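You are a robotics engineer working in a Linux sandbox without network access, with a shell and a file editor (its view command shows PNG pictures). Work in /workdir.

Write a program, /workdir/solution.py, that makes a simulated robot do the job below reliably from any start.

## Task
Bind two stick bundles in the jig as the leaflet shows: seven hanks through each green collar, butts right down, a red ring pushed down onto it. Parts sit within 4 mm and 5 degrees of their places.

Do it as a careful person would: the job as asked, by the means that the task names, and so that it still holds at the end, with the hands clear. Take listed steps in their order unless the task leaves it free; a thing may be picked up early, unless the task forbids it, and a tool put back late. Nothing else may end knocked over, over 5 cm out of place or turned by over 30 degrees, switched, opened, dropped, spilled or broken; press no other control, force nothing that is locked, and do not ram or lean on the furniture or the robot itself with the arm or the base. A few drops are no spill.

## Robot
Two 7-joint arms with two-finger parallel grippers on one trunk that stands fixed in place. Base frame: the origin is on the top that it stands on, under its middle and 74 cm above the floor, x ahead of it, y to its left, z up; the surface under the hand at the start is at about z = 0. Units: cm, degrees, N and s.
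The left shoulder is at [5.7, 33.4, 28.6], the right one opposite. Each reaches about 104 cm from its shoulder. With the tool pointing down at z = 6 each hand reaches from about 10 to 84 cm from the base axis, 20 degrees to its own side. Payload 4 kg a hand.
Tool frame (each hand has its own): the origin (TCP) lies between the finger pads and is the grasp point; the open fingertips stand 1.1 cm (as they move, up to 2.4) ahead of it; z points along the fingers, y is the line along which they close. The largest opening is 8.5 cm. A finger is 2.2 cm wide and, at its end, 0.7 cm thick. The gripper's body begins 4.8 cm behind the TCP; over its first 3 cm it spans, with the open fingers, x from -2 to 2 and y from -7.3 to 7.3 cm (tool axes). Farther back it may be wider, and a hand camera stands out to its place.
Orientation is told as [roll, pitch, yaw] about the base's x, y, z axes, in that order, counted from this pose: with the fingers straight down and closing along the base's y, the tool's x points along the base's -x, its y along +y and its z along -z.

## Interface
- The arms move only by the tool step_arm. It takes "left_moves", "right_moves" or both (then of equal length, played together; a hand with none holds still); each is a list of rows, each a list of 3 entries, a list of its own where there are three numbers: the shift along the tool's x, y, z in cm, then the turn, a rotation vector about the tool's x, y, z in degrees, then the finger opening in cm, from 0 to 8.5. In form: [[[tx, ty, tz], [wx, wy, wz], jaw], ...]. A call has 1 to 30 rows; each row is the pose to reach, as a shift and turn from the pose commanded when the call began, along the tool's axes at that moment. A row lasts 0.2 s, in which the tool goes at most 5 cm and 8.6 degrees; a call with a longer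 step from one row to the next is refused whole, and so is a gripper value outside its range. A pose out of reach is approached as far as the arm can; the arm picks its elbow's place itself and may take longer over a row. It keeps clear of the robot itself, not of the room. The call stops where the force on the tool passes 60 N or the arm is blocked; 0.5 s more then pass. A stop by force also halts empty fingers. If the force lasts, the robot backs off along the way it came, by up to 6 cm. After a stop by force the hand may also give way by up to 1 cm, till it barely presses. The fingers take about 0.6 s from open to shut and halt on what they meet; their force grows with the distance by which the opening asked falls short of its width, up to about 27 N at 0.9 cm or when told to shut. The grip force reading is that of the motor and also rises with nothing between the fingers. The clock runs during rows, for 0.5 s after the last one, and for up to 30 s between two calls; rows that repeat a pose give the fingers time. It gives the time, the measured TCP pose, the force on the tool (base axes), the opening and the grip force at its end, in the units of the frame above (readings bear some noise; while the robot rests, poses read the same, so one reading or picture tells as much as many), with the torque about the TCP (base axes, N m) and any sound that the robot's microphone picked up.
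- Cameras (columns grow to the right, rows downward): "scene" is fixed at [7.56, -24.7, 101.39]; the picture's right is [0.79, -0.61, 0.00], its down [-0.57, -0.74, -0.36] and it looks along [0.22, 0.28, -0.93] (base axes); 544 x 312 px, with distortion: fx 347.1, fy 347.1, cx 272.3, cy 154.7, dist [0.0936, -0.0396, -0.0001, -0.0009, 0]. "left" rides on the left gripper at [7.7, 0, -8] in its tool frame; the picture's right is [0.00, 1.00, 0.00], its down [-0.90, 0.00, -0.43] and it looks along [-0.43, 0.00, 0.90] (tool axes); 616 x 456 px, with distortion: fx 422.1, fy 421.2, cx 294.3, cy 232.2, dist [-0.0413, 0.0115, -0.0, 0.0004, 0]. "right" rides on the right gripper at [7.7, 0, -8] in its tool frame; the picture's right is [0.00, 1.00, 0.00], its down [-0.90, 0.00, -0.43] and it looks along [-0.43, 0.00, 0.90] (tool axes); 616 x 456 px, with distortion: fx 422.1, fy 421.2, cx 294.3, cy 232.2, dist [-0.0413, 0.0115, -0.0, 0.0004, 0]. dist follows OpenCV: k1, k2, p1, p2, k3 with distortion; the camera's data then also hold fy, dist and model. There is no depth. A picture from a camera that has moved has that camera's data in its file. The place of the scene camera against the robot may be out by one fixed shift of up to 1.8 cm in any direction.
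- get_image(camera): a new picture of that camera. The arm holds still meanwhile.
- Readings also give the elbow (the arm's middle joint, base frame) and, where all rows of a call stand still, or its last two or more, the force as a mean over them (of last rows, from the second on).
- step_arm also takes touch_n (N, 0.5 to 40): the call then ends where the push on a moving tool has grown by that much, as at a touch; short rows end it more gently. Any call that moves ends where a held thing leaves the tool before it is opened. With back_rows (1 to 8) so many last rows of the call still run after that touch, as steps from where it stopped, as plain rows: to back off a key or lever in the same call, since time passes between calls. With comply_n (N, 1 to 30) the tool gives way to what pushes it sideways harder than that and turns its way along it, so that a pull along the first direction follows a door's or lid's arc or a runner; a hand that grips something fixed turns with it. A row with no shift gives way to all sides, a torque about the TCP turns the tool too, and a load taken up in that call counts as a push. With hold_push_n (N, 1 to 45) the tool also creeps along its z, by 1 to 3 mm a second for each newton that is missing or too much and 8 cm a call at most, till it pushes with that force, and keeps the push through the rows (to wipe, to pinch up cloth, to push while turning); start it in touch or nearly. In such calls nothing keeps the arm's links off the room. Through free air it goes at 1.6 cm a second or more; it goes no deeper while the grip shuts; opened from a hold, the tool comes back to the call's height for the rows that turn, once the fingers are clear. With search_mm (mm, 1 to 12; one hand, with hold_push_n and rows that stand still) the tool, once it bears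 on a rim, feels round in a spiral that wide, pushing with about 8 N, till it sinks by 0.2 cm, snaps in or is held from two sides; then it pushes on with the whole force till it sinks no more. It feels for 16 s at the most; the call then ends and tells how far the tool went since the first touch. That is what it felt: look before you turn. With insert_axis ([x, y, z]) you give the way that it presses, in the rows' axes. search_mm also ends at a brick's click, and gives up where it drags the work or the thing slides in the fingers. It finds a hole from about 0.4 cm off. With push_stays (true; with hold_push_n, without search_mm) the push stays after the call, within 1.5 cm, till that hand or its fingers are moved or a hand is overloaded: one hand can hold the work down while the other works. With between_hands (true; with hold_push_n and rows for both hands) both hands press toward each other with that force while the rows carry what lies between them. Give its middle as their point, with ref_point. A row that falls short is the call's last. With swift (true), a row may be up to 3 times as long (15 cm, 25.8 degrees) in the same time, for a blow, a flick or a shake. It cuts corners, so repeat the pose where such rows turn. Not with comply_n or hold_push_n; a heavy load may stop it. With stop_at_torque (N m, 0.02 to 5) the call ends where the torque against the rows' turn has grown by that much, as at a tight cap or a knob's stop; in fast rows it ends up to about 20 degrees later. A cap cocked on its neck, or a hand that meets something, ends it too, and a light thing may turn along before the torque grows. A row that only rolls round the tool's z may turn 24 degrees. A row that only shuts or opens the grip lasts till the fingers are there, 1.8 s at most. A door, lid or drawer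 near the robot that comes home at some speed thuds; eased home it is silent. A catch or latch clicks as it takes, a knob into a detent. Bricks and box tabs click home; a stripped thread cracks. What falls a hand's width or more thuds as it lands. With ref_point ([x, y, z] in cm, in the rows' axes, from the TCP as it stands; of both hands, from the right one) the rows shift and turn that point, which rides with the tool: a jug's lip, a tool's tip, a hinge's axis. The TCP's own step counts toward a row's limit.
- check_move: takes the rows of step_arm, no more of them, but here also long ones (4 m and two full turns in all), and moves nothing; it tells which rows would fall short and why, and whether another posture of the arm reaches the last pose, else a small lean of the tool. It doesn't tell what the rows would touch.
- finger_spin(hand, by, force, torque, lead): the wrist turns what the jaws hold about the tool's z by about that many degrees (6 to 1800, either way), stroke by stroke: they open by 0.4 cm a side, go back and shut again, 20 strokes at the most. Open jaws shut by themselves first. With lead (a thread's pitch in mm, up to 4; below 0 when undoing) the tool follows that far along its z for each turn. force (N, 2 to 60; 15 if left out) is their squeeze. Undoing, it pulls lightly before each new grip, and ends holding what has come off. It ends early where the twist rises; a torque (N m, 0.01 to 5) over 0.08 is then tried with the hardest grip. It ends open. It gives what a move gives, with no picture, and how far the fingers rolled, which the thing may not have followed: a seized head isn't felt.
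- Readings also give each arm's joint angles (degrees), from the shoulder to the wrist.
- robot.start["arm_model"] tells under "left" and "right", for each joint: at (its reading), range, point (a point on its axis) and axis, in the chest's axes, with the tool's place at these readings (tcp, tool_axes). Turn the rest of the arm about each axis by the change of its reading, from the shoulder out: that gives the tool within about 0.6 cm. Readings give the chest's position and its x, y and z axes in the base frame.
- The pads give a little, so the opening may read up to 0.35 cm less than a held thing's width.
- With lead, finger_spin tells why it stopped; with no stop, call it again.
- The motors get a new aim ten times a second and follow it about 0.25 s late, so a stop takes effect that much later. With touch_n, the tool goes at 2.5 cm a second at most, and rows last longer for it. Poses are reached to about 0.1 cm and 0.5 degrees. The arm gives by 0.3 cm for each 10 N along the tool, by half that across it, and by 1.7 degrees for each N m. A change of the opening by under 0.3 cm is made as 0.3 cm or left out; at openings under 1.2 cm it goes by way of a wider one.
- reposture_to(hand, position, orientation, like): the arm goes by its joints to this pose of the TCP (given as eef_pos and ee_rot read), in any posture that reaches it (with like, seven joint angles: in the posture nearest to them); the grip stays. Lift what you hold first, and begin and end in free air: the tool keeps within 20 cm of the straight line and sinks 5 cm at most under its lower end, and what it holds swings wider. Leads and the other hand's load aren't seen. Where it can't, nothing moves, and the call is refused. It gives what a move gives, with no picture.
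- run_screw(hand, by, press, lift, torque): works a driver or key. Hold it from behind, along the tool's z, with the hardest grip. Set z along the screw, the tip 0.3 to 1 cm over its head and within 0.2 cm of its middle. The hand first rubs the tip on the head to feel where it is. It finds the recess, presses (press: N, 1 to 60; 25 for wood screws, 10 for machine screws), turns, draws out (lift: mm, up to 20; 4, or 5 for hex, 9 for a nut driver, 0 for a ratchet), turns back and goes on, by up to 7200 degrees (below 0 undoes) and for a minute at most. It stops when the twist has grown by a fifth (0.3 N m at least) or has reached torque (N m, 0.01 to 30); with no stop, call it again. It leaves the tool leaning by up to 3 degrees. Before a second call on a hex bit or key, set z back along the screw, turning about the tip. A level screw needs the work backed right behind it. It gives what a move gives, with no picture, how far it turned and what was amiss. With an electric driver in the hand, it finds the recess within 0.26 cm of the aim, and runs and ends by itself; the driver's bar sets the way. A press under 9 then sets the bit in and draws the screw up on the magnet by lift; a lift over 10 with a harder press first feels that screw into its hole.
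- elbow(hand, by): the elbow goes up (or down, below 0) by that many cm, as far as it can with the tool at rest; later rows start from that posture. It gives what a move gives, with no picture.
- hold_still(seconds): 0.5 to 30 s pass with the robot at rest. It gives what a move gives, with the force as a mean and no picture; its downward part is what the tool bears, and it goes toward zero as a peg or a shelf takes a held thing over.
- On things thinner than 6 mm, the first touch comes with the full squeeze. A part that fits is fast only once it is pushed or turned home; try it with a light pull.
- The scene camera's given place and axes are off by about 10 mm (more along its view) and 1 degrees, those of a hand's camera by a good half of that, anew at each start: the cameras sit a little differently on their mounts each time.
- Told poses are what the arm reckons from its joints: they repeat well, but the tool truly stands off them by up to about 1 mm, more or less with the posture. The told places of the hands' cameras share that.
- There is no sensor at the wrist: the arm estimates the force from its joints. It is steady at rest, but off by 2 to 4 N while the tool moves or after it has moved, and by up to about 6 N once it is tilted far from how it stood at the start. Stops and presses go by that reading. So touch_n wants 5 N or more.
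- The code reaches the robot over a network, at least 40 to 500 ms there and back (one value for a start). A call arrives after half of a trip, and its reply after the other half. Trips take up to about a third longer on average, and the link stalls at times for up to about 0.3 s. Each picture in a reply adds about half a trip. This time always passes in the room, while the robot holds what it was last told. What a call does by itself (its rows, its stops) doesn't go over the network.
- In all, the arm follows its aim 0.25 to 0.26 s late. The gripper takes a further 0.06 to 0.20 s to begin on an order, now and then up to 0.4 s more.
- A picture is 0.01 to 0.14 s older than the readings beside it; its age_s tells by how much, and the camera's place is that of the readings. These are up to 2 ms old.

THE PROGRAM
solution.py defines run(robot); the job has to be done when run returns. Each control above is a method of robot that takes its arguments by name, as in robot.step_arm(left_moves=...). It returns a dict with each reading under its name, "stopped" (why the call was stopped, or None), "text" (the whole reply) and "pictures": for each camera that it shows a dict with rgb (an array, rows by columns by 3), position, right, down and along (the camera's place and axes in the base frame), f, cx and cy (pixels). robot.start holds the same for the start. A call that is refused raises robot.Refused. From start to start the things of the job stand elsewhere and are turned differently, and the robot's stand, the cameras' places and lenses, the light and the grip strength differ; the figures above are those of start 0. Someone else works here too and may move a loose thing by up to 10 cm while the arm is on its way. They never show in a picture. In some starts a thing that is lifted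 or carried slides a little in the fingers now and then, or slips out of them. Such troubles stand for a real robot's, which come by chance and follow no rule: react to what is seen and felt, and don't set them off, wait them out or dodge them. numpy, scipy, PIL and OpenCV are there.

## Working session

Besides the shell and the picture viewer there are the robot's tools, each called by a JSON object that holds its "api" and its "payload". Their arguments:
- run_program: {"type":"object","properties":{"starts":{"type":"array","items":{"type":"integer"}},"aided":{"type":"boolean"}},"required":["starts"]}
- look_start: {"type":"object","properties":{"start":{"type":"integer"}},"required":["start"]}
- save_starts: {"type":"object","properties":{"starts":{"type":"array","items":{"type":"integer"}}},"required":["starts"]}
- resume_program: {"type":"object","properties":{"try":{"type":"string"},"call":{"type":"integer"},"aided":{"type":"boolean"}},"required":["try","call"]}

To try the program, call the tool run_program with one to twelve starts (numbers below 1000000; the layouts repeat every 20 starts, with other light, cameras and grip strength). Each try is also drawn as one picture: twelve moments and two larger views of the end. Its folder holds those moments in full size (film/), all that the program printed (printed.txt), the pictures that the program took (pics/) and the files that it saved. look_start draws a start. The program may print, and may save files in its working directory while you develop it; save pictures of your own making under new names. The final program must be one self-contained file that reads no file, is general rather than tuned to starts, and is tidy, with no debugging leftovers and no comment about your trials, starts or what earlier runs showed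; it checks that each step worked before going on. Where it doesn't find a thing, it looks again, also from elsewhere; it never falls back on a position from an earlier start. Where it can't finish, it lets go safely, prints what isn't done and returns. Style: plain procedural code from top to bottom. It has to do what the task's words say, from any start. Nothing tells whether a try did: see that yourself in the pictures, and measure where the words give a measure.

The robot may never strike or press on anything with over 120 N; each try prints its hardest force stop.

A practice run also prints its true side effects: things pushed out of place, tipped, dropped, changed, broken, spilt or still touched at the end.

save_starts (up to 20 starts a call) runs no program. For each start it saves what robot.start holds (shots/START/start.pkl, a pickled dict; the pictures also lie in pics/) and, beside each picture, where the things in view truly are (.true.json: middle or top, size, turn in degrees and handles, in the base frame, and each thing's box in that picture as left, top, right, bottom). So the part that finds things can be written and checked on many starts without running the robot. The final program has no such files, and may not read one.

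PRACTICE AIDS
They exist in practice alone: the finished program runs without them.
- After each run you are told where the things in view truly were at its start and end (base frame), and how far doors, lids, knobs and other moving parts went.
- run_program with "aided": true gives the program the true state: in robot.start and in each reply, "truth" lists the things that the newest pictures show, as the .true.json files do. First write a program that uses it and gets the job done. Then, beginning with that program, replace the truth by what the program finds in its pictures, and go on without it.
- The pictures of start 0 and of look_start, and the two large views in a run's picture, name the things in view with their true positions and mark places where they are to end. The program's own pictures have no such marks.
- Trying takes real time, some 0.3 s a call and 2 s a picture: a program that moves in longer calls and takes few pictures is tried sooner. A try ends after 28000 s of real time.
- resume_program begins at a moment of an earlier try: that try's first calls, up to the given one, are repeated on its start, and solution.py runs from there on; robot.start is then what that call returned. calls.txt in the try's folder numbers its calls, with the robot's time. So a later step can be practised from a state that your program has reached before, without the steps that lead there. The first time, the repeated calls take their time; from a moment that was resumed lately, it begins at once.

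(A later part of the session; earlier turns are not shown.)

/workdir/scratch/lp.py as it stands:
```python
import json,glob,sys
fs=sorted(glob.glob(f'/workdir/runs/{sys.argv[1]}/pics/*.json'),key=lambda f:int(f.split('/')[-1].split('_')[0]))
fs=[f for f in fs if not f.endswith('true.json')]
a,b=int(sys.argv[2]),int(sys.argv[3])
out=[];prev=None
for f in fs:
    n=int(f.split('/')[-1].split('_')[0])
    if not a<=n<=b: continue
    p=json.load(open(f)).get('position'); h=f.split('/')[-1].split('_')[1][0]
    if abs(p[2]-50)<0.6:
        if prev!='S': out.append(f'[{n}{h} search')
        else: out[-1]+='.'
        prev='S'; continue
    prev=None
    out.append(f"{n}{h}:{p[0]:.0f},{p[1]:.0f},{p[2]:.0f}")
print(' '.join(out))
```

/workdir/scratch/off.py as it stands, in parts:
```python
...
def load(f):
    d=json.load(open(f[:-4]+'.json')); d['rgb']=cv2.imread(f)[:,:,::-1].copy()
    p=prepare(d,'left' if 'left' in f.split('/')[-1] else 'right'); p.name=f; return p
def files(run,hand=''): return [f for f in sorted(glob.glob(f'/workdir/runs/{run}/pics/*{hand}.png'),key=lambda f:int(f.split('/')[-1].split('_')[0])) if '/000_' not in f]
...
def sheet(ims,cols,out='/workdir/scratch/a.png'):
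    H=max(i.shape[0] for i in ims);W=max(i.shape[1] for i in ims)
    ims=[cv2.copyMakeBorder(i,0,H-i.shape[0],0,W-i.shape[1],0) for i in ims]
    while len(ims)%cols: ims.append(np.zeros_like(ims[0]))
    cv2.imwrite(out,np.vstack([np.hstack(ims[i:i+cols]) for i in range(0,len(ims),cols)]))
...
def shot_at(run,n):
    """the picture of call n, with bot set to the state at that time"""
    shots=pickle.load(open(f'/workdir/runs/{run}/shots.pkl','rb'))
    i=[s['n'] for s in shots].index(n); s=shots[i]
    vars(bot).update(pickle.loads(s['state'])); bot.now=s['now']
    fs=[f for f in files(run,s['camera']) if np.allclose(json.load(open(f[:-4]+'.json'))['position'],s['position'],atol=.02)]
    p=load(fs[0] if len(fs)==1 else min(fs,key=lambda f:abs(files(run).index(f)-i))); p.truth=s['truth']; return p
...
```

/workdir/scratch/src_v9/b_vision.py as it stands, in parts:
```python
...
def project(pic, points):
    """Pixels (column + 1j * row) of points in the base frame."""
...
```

View /workdir/scratch/a.png

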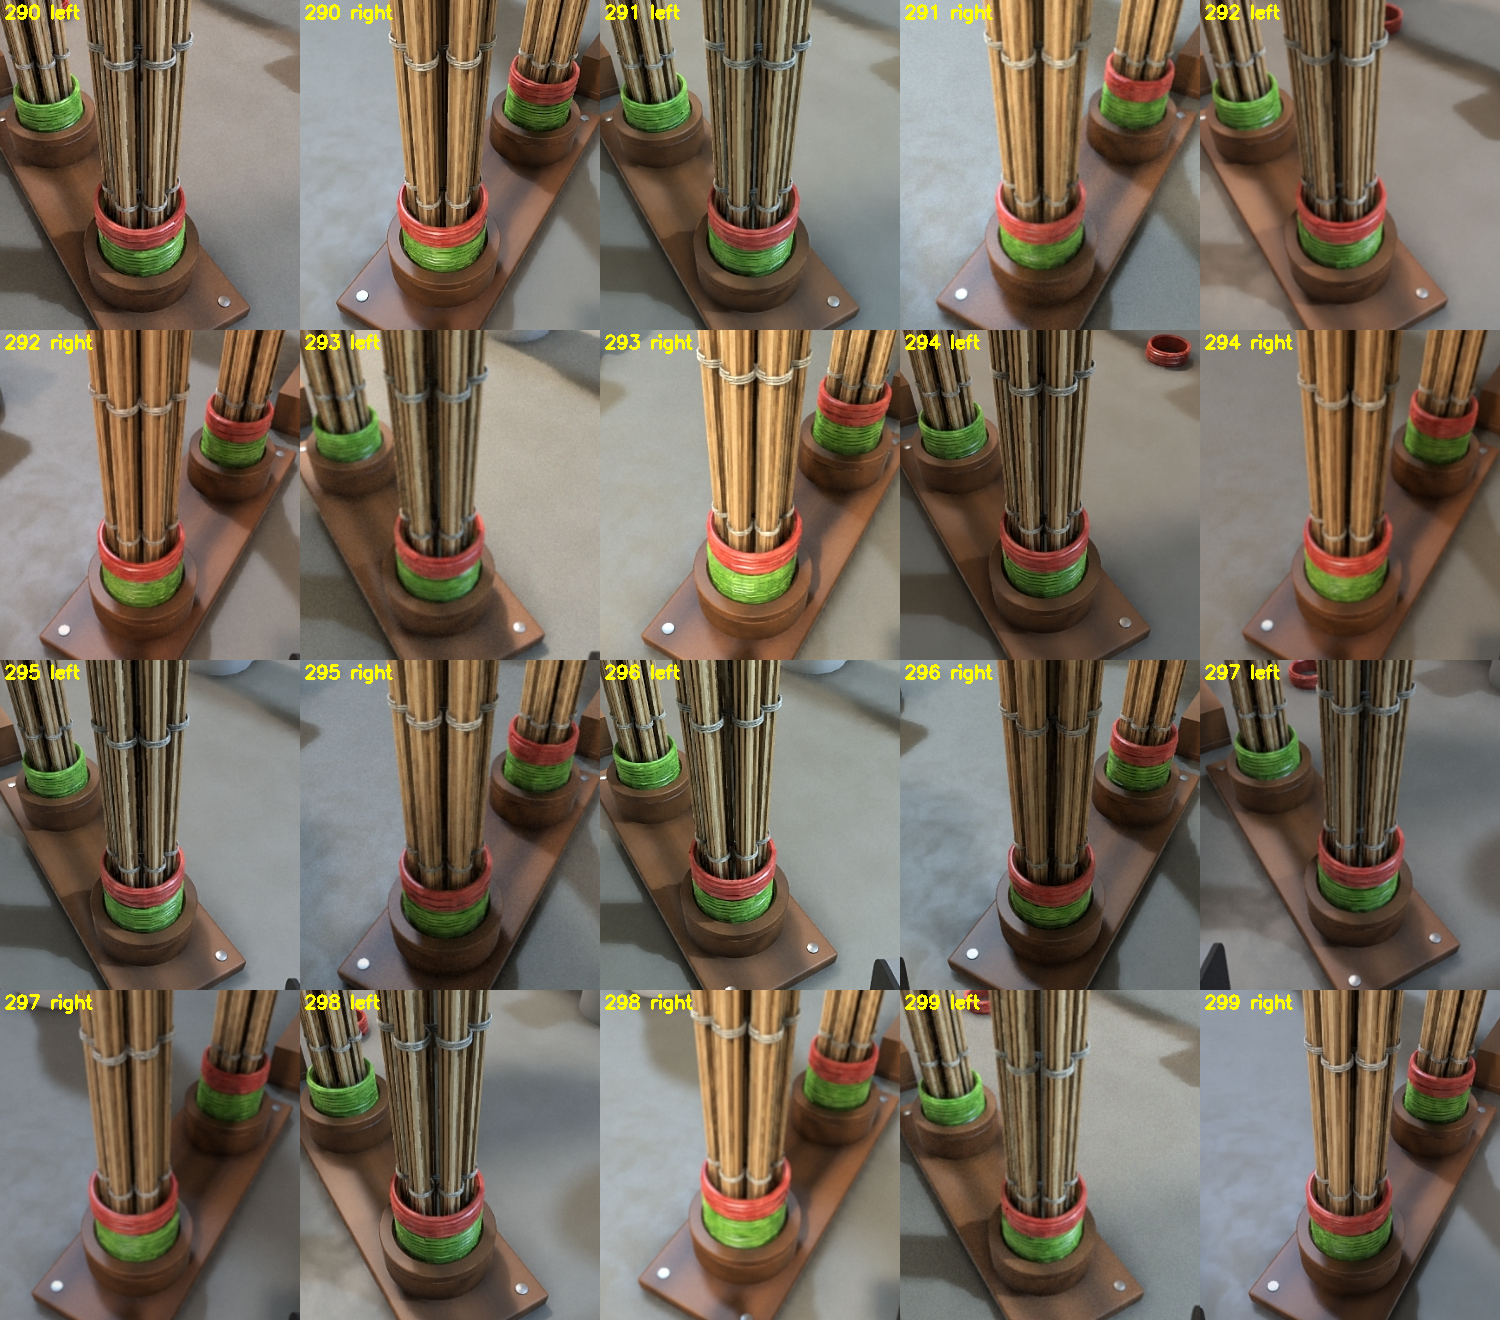

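```bash
cd /workdir && cat > scratch/tops.py <<'E'
import sys; sys.path.insert(0,'/workdir/scratch')
from off import *
ims=[]
for s,c in (('294',[(34.5,8),(34.5,-6)]),('295',[(34.5,-2),(34.5,-16)]),('296',[(34.5,-2),(34.5,-16)])):
    fs=files(f'068_start{s}')[-28:]
    for x,y in c:
        top=np.array([x,y,26.2]); best=[]
        for f in fs:
            d=json.load(open(f[:-4]+'.json')); e=np.array(d['position'])-top
            if e[2]>12:
                p=load(f); u=project(p,top)
                if 50<u.real<566 and 50<u.imag<330: best.append((np.hypot(*e[:2])/e[2],f,u,e[2]))
        for _,f,u,h in sorted(best,key=lambda b:b[0])[:2]:
            r=int(422*4/h); im=cv2.copyMakeBorder(cv2.imread(f),100,100,100,100,0)
            im=cv2.resize(im[int(u.imag)+100-r:int(u.imag)+100+r,int(u.real)+100-r:int(u.real)+100+r],(400,400),interpolation=cv2.INTER_CUBIC)
            cv2.putText(im,f'{s} y={y} {f.split("/")[-1][:-4]}',(4,18),0,.6,(0,255,255),2); ims.append(im)
sheet(ims,4)
ims=[cv2.imread(sorted(glob.glob(f'runs/068_start{s}/film/*.png'))[-1]) for s in ('294','295','296')]
print([i.shape for i in ims]); sheet(ims,3,'/workdir/scratch/b.png')
E
python3 scratch/tops.py
```

```text
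[(400, 640, 3), (400, 640, 3), (400, 640, 3)]
```

View /workdir/scratch/a.png

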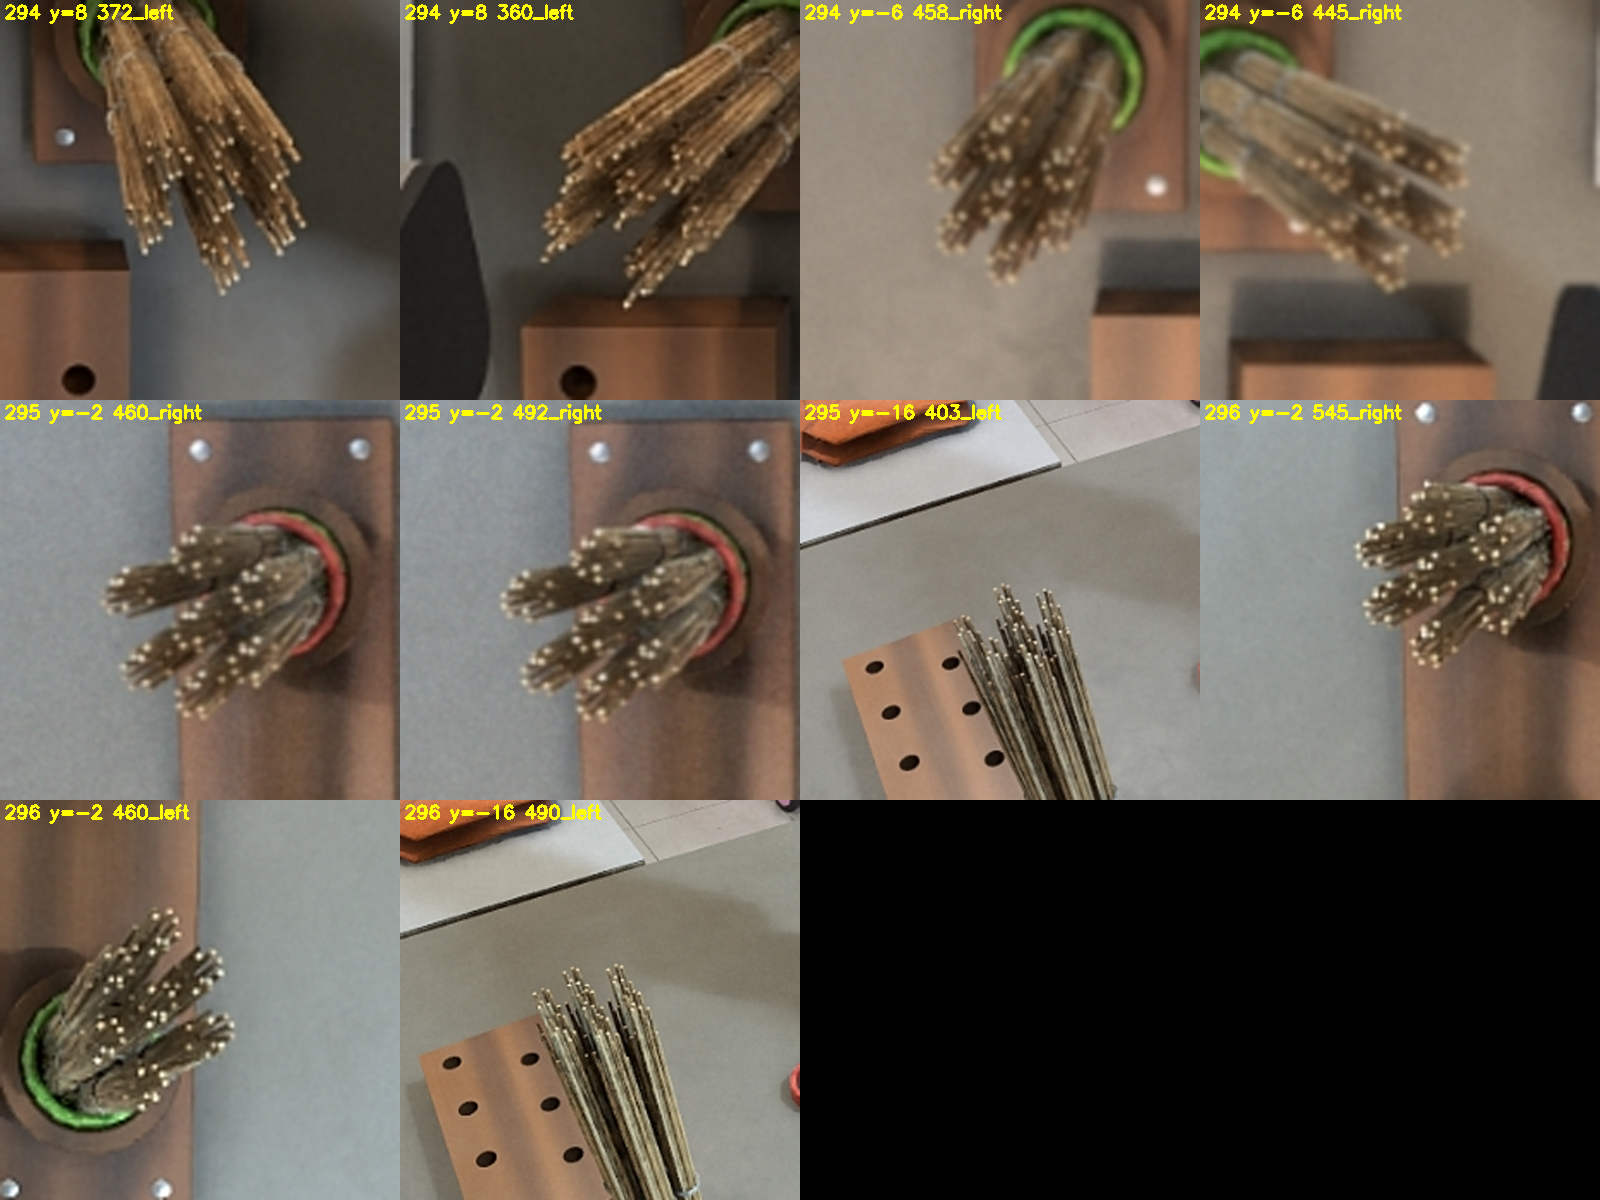

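View /workdir/scratch/b.png

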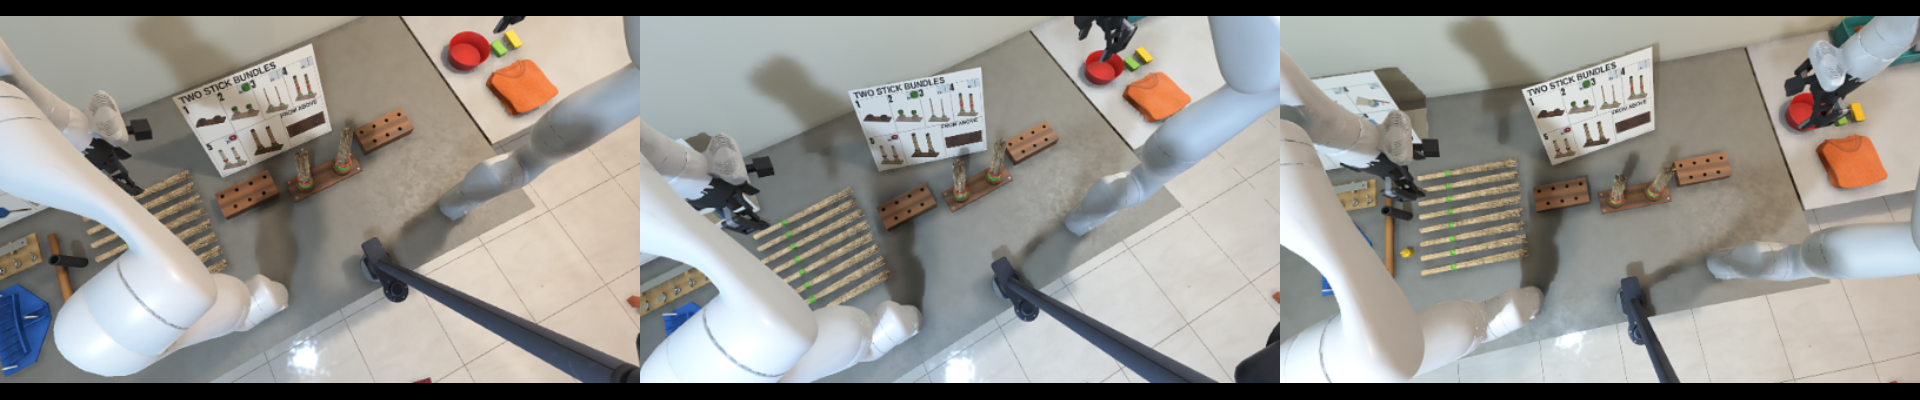

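```bash
cd /workdir && cmp solution.py scratch/final_v4.py && for s in 294 295 296; do tail -1 runs/068_start$s/calls.txt | cut -c1-120; done; cat > solution.py <<'E'
import numpy as np
def run(robot):
    seen = {}
    def gather(r):
        for t in r.get('truth') or []:
            if any(k in t['name'] for k in ('hank', 'raffia')):
                m = t.get('centre') or t.get('middle')
                seen[(t['name'].split()[-1], *np.round(m, 1).tolist())] = 1
    for hand, y in (('right', -12), ('left', 4)):
        home = [38, 42 * np.sign(y), 44]
        robot.reposture_to(hand=hand, position=[26, y + 8 * np.sign(y), 46], orientation=[0, 0, 90 * np.sign(y)], like=[-16, 3, 0, 80, 0, 98, 106])
        gather(robot.get_image(camera=hand))
        robot.reposture_to(hand=hand, position=[34, -22 if y < 0 else 12, 44], orientation=[0, 0, 90 * np.sign(y)], like=[-16, 3, 0, 80, 0, 98, 106])
        gather(robot.get_image(camera=hand))
        robot.reposture_to(hand=hand, position=[float(v) for v in home], orientation=[0, 0, 90 * np.sign(y)], like=[-16, 3, 0, 80, 0, 98, 106])
    gather(robot.get_image(camera='scene'))
    print(len(seen), sorted(seen))
E
sed -i 's/90 \* np.sign(y)/float(90 * np.sign(y))/g; s/y + 8 \* np.sign(y)/float(y + 8 * np.sign(y))/' solution.py; head -c 400 $(ls shots/*/pics/*.true.json shots/*/*.true.json 2>/dev/null | head -1)
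```

```text
456 959.3 s reposture_to
490 974.0 s reposture_to
547 1090.6 s reposture_to
{"time_s": 0.0, "things": [{"name": "palm stick hank", "centre": [37.6, 24.5, 13.3], "size": [1.2, 1.2, 25.0], "yaw": -90.0, "tilt": 3, "foot_top_z": [0.8, 25.8], "box": [320, 73, 396, 206]}, {"name": "palm stick hank", "centre": [37.6, 19.5, 13.3], "size": [1.2, 1.2, 25.0], "yaw": -90.0, "tilt": 3, "foot_top_z": [0.8, 25.8], "box": [201, 73, 271, 205]}, {"name": "palm stick hank", "centre": [37.6
```

```bash
cd /workdir && sed -i "s/\*np.round(m, 1).tolist())\] = 1/*np.round(m, 1).tolist(), t.get('tilt', 0))] = 1/" solution.py && python3 -m py_compile solution.py
```

```text
(no output)
```

{"api": "resume_program", "payload": {"try": "068_start294", "call": 456, "aided": true}}

```text
start 294: the program ran to its end; ended at 980 s after 11 calls; force stops 0; side effects: none; picture: runs/069_start294/film.png
truly, at the start (base frame, cm): palm stick hank middle [42.6, 34.5, 13.3], turned -90.0 degrees; palm stick hank middle [42.6, 29.5, 13.3], turned -90.0 degrees; palm stick hank middle [42.6, 24.5, 13.3], turned -90.0 degrees; palm stick hank middle [42.6, 19.5, 13.3], turned -90.0 degrees; palm stick hank middle [37.6, 32.0, 13.3], turned -90.0 degrees; palm stick hank middle [37.6, 27.0, 13.3], turned -90.0 degrees; palm stick hank middle [37.6, 22.0, 13.3], turned -90.0 degrees; green raffia collar middle [14.1, 10.4, 1.4], turned 4.0 degrees; red raffia ring middle [20.1, 29.0, 0.8], turned -149.0 degrees; palm stick hank middle [42.6, -17.5, 13.3], turned -90.0 degrees; palm stick hank middle [42.6, -22.5, 13.3], turned -90.0 degrees; palm stick hank middle [42.6, -27.5, 13.3], turned -90.0 degrees; palm stick hank middle [42.6, -32.5, 13.3], turned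 -90.0 degrees; palm stick hank middle [37.6, -20.0, 13.3], turned -90.0 degrees; palm stick hank middle [37.6, -25.0, 13.3], turned -90.0 degrees; palm stick hank middle [37.6, -30.0, 13.3], turned -90.0 degrees
truly, at the end (base frame, cm): palm stick hank middle [33.4, 8.7, 13.7], turned -90.0 degrees; palm stick hank middle [34.5, 9.4, 13.7], turned -90.0 degrees; palm stick hank middle [35.6, 8.7, 13.7], turned -90.0 degrees; palm stick hank middle [34.5, 8.0, 13.7], turned -90.0 degrees; palm stick hank middle [33.2, 7.3, 13.7], turned -90.0 degrees; palm stick hank middle [34.5, 6.6, 13.7], turned -90.0 degrees; palm stick hank middle [35.6, 7.3, 13.7], turned -90.0 degrees; green raffia collar middle [34.5, 8.0, 4.8], turned 0.0 degrees; red raffia ring middle [34.5, 8.0, 7.0], turned -75.0 degrees; palm stick hank middle [33.4, -6.7, 13.7], turned -90.0 degrees; palm stick hank middle [34.5, -4.6, 13.7], turned -90.0 degrees; palm stick hank middle [33.3, -5.3, 13.7], turned -90.0 degrees; green raffia collar middle [34.5, -6.0, 4.8], turned -60.0 degrees; red raffia ring middle [34.5, -6.0, 7.0], turned 173.0 degrees; broom bundle middle [36.4, 59.0, 1.2], turned -90.0 degrees; broom bundle middle [41.2, 59.0, 1.2], turned -90.0 degrees
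18 [('collar', 34.5, -6.0, 4.8, 0), ('collar', 34.5, 8.0, 4.8, 0), ('hank', 33.2, 7.3, 13.7, 0), ('hank', 33.3, -5.3, 13.7, 0), ('hank', 33.4, -6.7, 13.7, 0), ('hank', 33.4, 8.7, 13.7, 0), ('hank', 34.5, -7.4, 13.7, 0), ('hank', 34.5, -6.0, 13.7, 0), ('hank', 34.5, -4.6, 13.7, 0), ('hank', 34.5, 6.6, 13.7, 0), ('hank', 34.5, 8.0, 13.7, 0), ('hank', 34.5, 9.4, 13.7, 0), ('hank', 35.6, 7.3, 13.7, 0), ('hank', 35.6, 8.7, 13.7, 0), ('hank', 35.7, -6.7, 13.7, 0), ('hank', 35.7, -5.4, 13.7, 0), ('ring', 34.5, -6.0, 7.0, 0), ('ring', 34.5, 8.0, 7.0, 0)]
```

{"api": "resume_program", "payload": {"try": "068_start295", "call": 490, "aided": true}}

```text
start 295: the program ran to its end; ended at 993 s after 11 calls; force stops 0; side effects: none; picture: runs/070_start295/film.png
truly, at the start (base frame, cm): palm stick hank middle [42.6, 24.5, 13.3], turned -90.0 degrees; palm stick hank middle [42.6, 19.5, 13.3], turned -90.0 degrees; palm stick hank middle [42.6, 14.5, 13.3], turned -90.0 degrees; palm stick hank middle [42.6, 9.5, 13.3], turned -90.0 degrees; palm stick hank middle [37.6, 22.0, 13.3], turned -90.0 degrees; palm stick hank middle [37.6, 17.0, 13.3], turned -90.0 degrees; palm stick hank middle [37.6, 12.0, 13.3], turned -90.0 degrees; green raffia collar middle [21.8, -5.6, 1.4], turned 129.0 degrees; red raffia ring middle [18.8, 11.7, 0.8], turned -30.0 degrees; palm stick hank middle [42.6, -27.5, 13.3], turned -90.0 degrees; palm stick hank middle [42.6, -32.5, 13.3], turned -90.0 degrees; palm stick hank middle [42.6, -37.5, 13.3], turned -90.0 degrees; palm stick hank middle [42.6, -42.5, 13.3], turned -90.0 degrees; palm stick hank middle [37.6, -30.0, 13.3], turned -90.0 degrees; palm stick hank middle [37.6, -35.0, 13.3], turned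 -90.0 degrees; palm stick hank middle [37.6, -40.0, 13.3], turned -90.0 degrees
truly, at the end (base frame, cm): palm stick hank middle [33.2, -1.3, 13.7], turned -90.0 degrees; palm stick hank middle [34.5, -0.6, 13.7], turned -91.0 degrees; palm stick hank middle [33.4, -2.7, 13.7], turned -90.0 degrees; green raffia collar middle [34.5, -2.0, 4.8], turned 129.0 degrees; red raffia ring middle [34.5, -2.0, 7.0], turned -135.0 degrees; palm stick hank middle [34.5, -16.0, 13.7], turned -90.0 degrees; palm stick hank middle [33.3, -16.7, 13.7], turned -90.0 degrees; palm stick hank middle [35.7, -15.3, 13.7], turned -90.0 degrees; palm stick hank middle [34.4, -14.7, 13.7], turned -90.0 degrees; palm stick hank middle [33.3, -15.4, 13.7], turned -90.0 degrees; green raffia collar middle [34.5, -16.0, 4.8], turned 161.0 degrees; red raffia ring middle [34.5, -16.0, 7.0], turned 110.0 degrees; broom bundle middle [36.4, 49.0, 1.2], turned -90.0 degrees; broom bundle middle [41.2, 49.0, 1.2], turned -90.0 degrees; broom bundle middle [31.6, 49.0, 1.2], turned -90.0 degrees; broom bundle middle [46.0, 49.0, 1.2], turned -90.0 degrees
18 [('collar', 34.5, -16.0, 4.8, 0), ('collar', 34.5, -2.0, 4.8, 0), ('hank', 33.2, -1.3, 13.7, 0), ('hank', 33.3, -16.7, 13.7, 0), ('hank', 33.3, -15.4, 13.7, 0), ('hank', 33.4, -2.7, 13.7, 0), ('hank', 34.4, -14.7, 13.7, 0), ('hank', 34.5, -17.3, 13.7, 0), ('hank', 34.5, -16.0, 13.7, 0), ('hank', 34.5, -3.3, 13.7, 0), ('hank', 34.5, -2.0, 13.7, 0), ('hank', 34.5, -0.6, 13.7, 0), ('hank', 35.7, -16.7, 13.7, 0), ('hank', 35.7, -15.3, 13.7, 0), ('hank', 35.7, -2.7, 13.7, 0), ('hank', 35.7, -1.3, 13.7, 0), ('ring', 34.5, -16.0, 7.0, 0), ('ring', 34.5, -2.0, 7.0, 0)]
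```

{"api": "resume_program", "payload": {"try": "068_start296", "call": 547, "aided": true}}

```text
start 296: the program ran to its end; ended at 1109 s after 11 calls; force stops 0; side effects: none; picture: runs/071_start296/film.png
truly, at the start (base frame, cm): palm stick hank middle [42.6, 24.5, 13.3], turned -90.0 degrees; palm stick hank middle [42.6, 19.5, 13.3], turned -90.0 degrees; palm stick hank middle [42.6, 14.5, 13.3], turned -90.0 degrees; palm stick hank middle [42.6, 9.5, 13.3], turned -90.0 degrees; palm stick hank middle [37.6, 22.0, 13.3], turned -90.0 degrees; palm stick hank middle [37.6, 17.0, 13.3], turned -90.0 degrees; palm stick hank middle [37.6, 12.0, 13.3], turned -90.0 degrees; green raffia collar middle [25.9, 8.9, 1.4], turned -56.0 degrees; red raffia ring middle [20.2, 19.3, 0.8], turned -44.0 degrees; palm stick hank middle [42.6, -27.5, 13.3], turned -90.0 degrees; palm stick hank middle [42.6, -32.5, 13.3], turned -90.0 degrees; palm stick hank middle [42.6, -37.5, 13.3], turned -90.0 degrees; palm stick hank middle [42.6, -42.5, 13.3], turned -90.0 degrees; palm stick hank middle [37.6, -30.0, 13.3], turned -90.0 degrees; palm stick hank middle [37.6, -35.0, 13.3], turned -90.0 degrees; palm stick hank middle [37.6, -40.0, 13.3], turned -90.0 degrees
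truly, at the end (base frame, cm): palm stick hank middle [33.4, -1.4, 13.7], turned -90.0 degrees; palm stick hank middle [34.4, -0.6, 13.7], turned -83.0 degrees; palm stick hank middle [33.4, -2.7, 13.7], turned -90.0 degrees; palm stick hank middle [34.5, -3.4, 13.7], turned -90.0 degrees; green raffia collar middle [34.5, -2.0, 4.8], turned -60.0 degrees; red raffia ring middle [34.5, -2.0, 7.0], turned -30.0 degrees; palm stick hank middle [34.5, -16.0, 13.7], turned -90.0 degrees; palm stick hank middle [33.4, -16.7, 13.7], turned -90.0 degrees; palm stick hank middle [35.7, -15.3, 13.7], turned -90.0 degrees; palm stick hank middle [34.4, -14.6, 13.7], turned -90.0 degrees; palm stick hank middle [33.3, -15.3, 13.7], turned -90.0 degrees; green raffia collar middle [34.5, -16.0, 4.8], turned 60.0 degrees; red raffia ring middle [34.5, -16.0, 7.0], turned -60.0 degrees; broom bundle middle [36.4, 49.0, 1.2], turned -90.0 degrees; broom bundle middle [41.2, 49.0, 1.2], turned -90.0 degrees; broom bundle middle [31.6, 49.0, 1.2], turned -90.0 degrees
18 [('collar', 34.5, -16.0, 4.8, 0), ('collar', 34.5, -2.0, 4.8, 0), ('hank', 33.3, -15.3, 13.7, 0), ('hank', 33.4, -16.7, 13.7, 1), ('hank', 33.4, -2.7, 13.7, 1), ('hank', 33.4, -1.4, 13.7, 0), ('hank', 34.4, -14.6, 13.7, 0), ('hank', 34.4, -0.6, 13.7, 0), ('hank', 34.5, -17.4, 13.7, 0), ('hank', 34.5, -16.0, 13.7, 0), ('hank', 34.5, -3.4, 13.7, 0), ('hank', 34.5, -2.0, 13.7, 0), ('hank', 35.7, -16.6, 13.7, 0), ('hank', 35.7, -15.3, 13.7, 0), ('hank', 35.7, -1.3, 13.7, 0), ('hank', 35.8, -2.7, 13.7, 0), ('ring', 34.5, -16.0, 7.0, 0), ('ring', 34.5, -2.0, 7.0, 0)]
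```

```bash
cd /workdir && cp scratch/final_v4.py solution.py && cmp solution.py runs/068_start299/solution.py && echo restored; for s in 290 292 293 298 291; do echo "== $s"; python3 scratch/lp.py 068_start$s 60 185 | tr '\n' ' ' | cut -c1-600; echo; done; python3 scratch/lp.py 068_start293 500 600; python3 scratch/lp.py 068_start296 315 425; python3 - <<'E'
import sys; sys.path.insert(0,'/workdir/scratch')
from off import *
ims=[]
for s,ns in (('290',(444,461,463,476,493)),('295',(447,464,466,480,497)),('297',(357,374,376,389,406)),('296',(319,328,331,372,384))):
    for n in ns:
        f=glob.glob(f'runs/068_start{s}/pics/{n}_*.png')
        im=cv2.resize(cv2.imread(f[0]),None,fx=.6,fy=.6,interpolation=cv2.INTER_AREA) if f else np.zeros((10,10,3),np.uint8)
        cv2.putText(im,f'{s} {n}',(4,18),0,.6,(0,255,255),2); ims.append(im)
sheet(ims,5)
E
```

```text
restored
== 290
61r:35,7,22 64r:38,-11,43 68r:27,-1,55 71r:27,-29,55 75r:21,-5,52 78r:14,9,55 82r:38,-0,52 87r:15,-5,15 90r:15,-8,10 96r:35,8,20 105r:35,-6,33 111l:27,1,55 114l:27,29,55 118l:21,5,52 121l:14,-9,55 124l:38,0,52 129l:28,5,18 131l:28,6,13 137l:35,-3,24 145l:35,8,33 153l:27,0,41 169r:27,2,41 183r:27,2,41 

== 292
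61r:29,2,22 64r:32,-16,43 68r:27,-1,55 72r:27,-29,55 75r:21,-5,52 79r:14,9,55 82r:38,-0,52 87r:18,-3,18 90r:18,-5,13 96r:29,0,24 104r:29,-11,33 111l:27,2,55 114l:27,30,55 117l:21,6,52 121l:14,-8,55 124l:38,0,52 129l:14,-3,18 131l:14,-2,13 137l:30,-8,24 145l:30,3,33 153l:22,-4,41 170r:22,-3,41 184r:22,-3,41 

== 293
61r:35,-3,22 64r:38,-21,43 68r:27,-1,55 71r:27,-29,55 75r:21,-5,52 78r:14,9,55 82r:38,-0,52 87r:20,-4,18 90r:20,-5,13 99r:27,-1,55 103r:27,-29,55 106r:21,-5,52 109r:14,9,55 113r:38,-0,52 118r:24,4,18 120r:24,2,13 126r:35,-5,24 135r:35,-16,33 141l:27,1,55 144l:27,29,55 147l:21,5,52 150l:14,-9,55 154l:38,0,52 159l:19,-10,21 161l:19,-10,15 167l:35,-10,26 175l:35,-2,33 183l:27,-10,41 

== 298
61r:34,17,22 64r:37,-1,43 68r:27,-1,55 71r:27,-29,55 75r:21,-6,52 78r:14,9,55 82r:38,-0,52 87r:10,5,20 90r:10,4,15 99r:27,-1,55 103r:27,-29,55 106r:21,-6,52 109r:14,9,55 113r:38,-0,52 118r:17,12,18 120r:17,11,13 126r:34,15,24 134r:34,4,33 140l:27,1,55 143l:27,29,55 147l:21,6,52 150l:14,-9,55 153l:38,0,52 158l:29,14,18 160l:28,16,13 166l:34,7,24 174l:34,18,33 182l:27,10,41 

== 291
61r:35,7,22 65r:38,-11,43 68r:27,-1,55 72r:27,-29,55 75r:21,-5,52 79r:14,9,55 82r:38,-0,52 87r:24,-9,18 90r:24,-10,13 96r:35,5,24 104r:35,-6,33 111l:27,1,55 115l:27,29,55 118l:21,5,52 121l:14,-9,55 125l:38,0,52 130l:26,8,18 132l:26,10,13 138l:35,-3,24 146l:35,8,33 158l:35,8,33 166l:27,0,41 182r:27,2,41 

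507r:43,-37,23 509r:41,-32,20 514r:37,-20,41 520r:37,-21,41 535r:42,-29,36 538r:27,-1,55 541r:27,-29,55 545r:21,-5,52 548r:14,9,55 551r:38,-0,52 557r:40,-37,23 559r:40,-33,21 563r:37,-20,41 573r:42,-29,25
319l:27,-10,41 [328l search........ 372l:36,13,60 384l:27,-10,41 401l:27,-10,41 417l:27,-10,41 422l:27,-10,41
```

View /workdir/scratch/a.png

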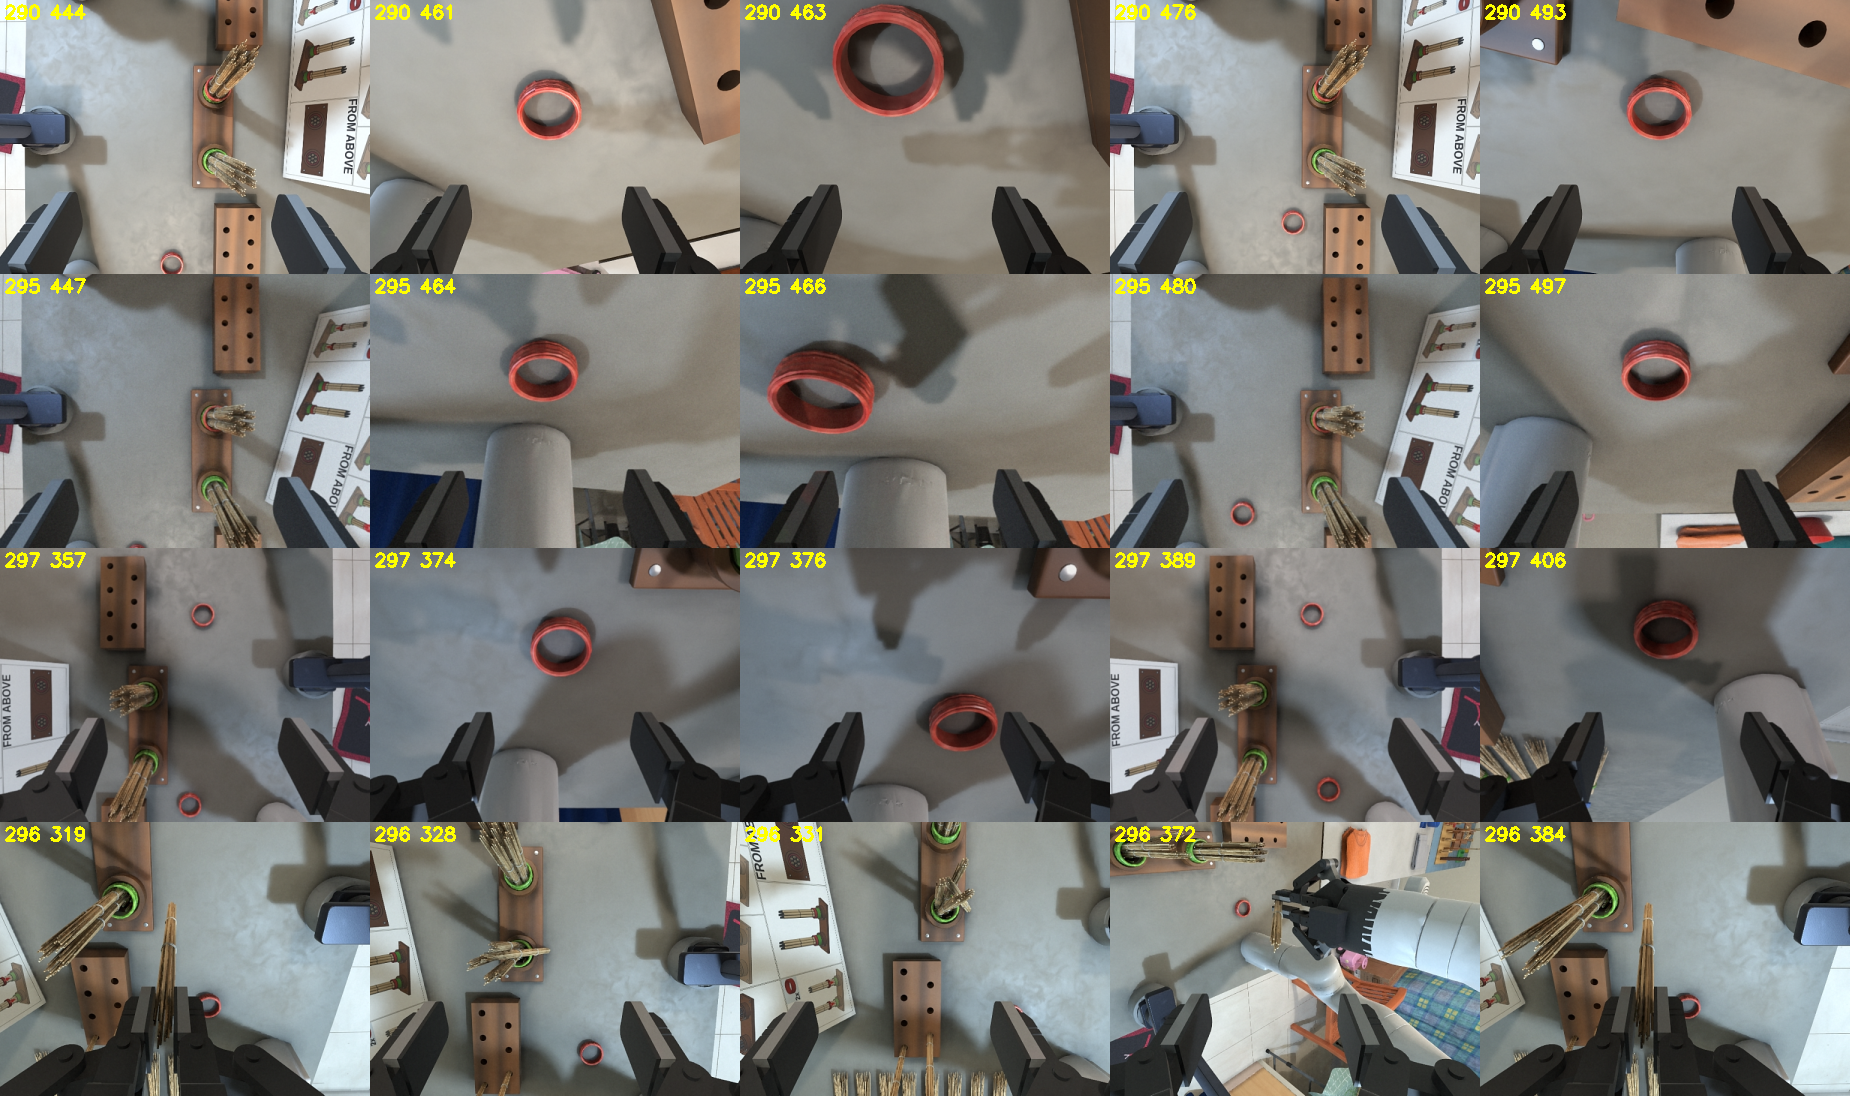

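```bash
cd /workdir && python3 - <<'E'
import sys; sys.path.insert(0,'/workdir/scratch')
from off import *
ims=[]
for s,n in (('293',87),('293',90),('298',87),('298',90),('293',514),('293',520),('293',535),('293',541),('296',417),('296',422)):
        f=glob.glob(f'runs/068_start{s}/pics/{n}_*.png')
        im=cv2.resize(cv2.imread(f[0]),None,fx=.6,fy=.6,interpolation=cv2.INTER_AREA)
        cv2.putText(im,f'{s} {n}',(4,18),0,.6,(0,255,255),2); ims.append(im)
sheet(ims,5)
E
cmp solution.py scratch/final_v4.py && echo same; sed -n 1,12p solution.py
```

```text
same
"""Bind two stick bundles in the jig: collars, centre hanks, outer hanks, rings.

Lengths are in cm and angles in degrees. A hand's pose is (x, y, z, yaw, pitch, roll), a place on the
table is (x, y, yaw). Collars and rings are "bands". Each hand serves the socket and the rack on its
own side, and helps the other with a part that has fallen.
"""
from contextlib import suppress
from itertools import combinations, cycle, islice, product
from types import SimpleNamespace

import cv2
import numpy as np
Traceback (most recent call last):
  File "<stdin>", line 6, in <module>
IndexError: list index out of range
```

View /workdir/scratch/a.png

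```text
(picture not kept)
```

```bash
cd /workdir && python3 - <<'E'
import sys; sys.path.insert(0,'/workdir/scratch')
from off import *
ims=[]
for s,n in (('293',87),('293',90),('298',87),('298',90),('293',514),('293',520),('293',535),('293',541),('296',417),('296',422)):
        f=glob.glob(f'runs/068_start{s}/pics/{n:03d}_*.png')
        im=cv2.resize(cv2.imread(f[0]),None,fx=.6,fy=.6,interpolation=cv2.INTER_AREA)
        cv2.putText(im,f'{s} {n}',(4,18),0,.6,(0,255,255),2); ims.append(im)
sheet(ims,5)
E
```

```text
(no output)
```

View /workdir/scratch/a.png

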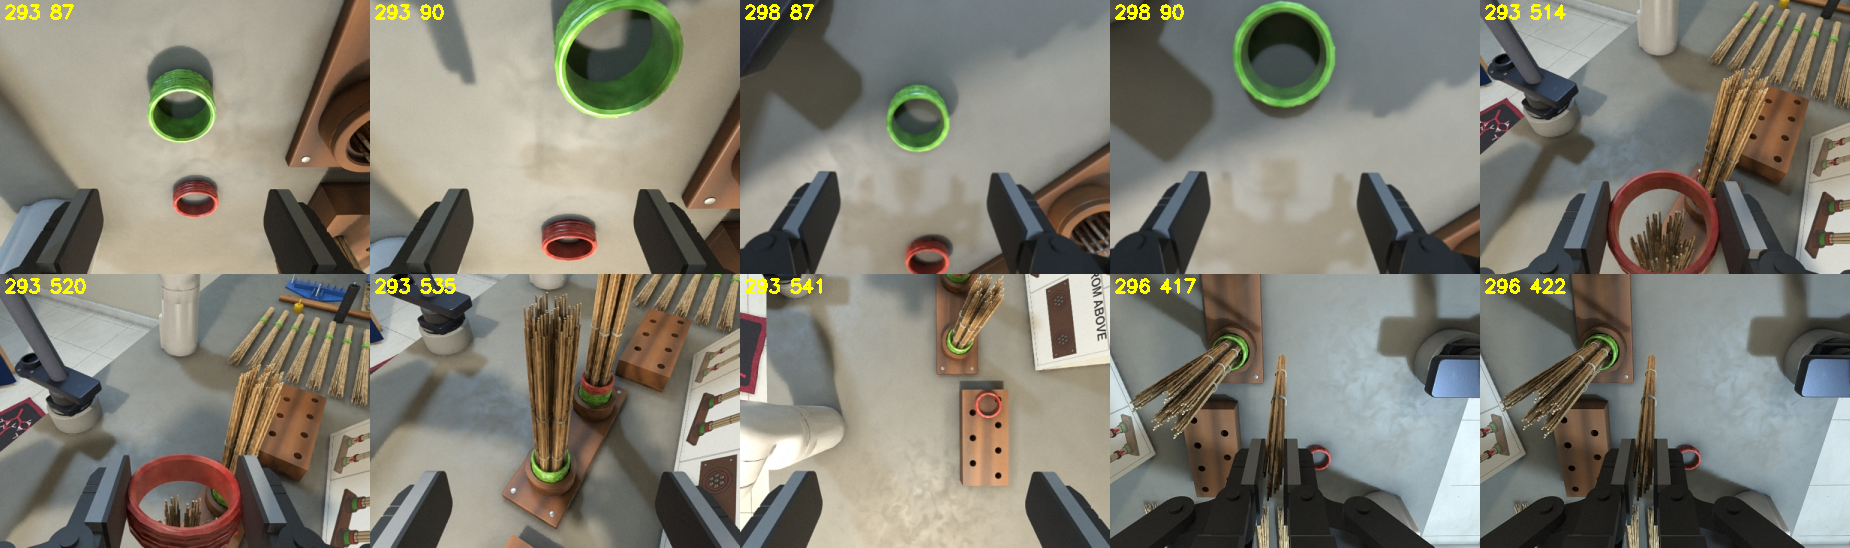

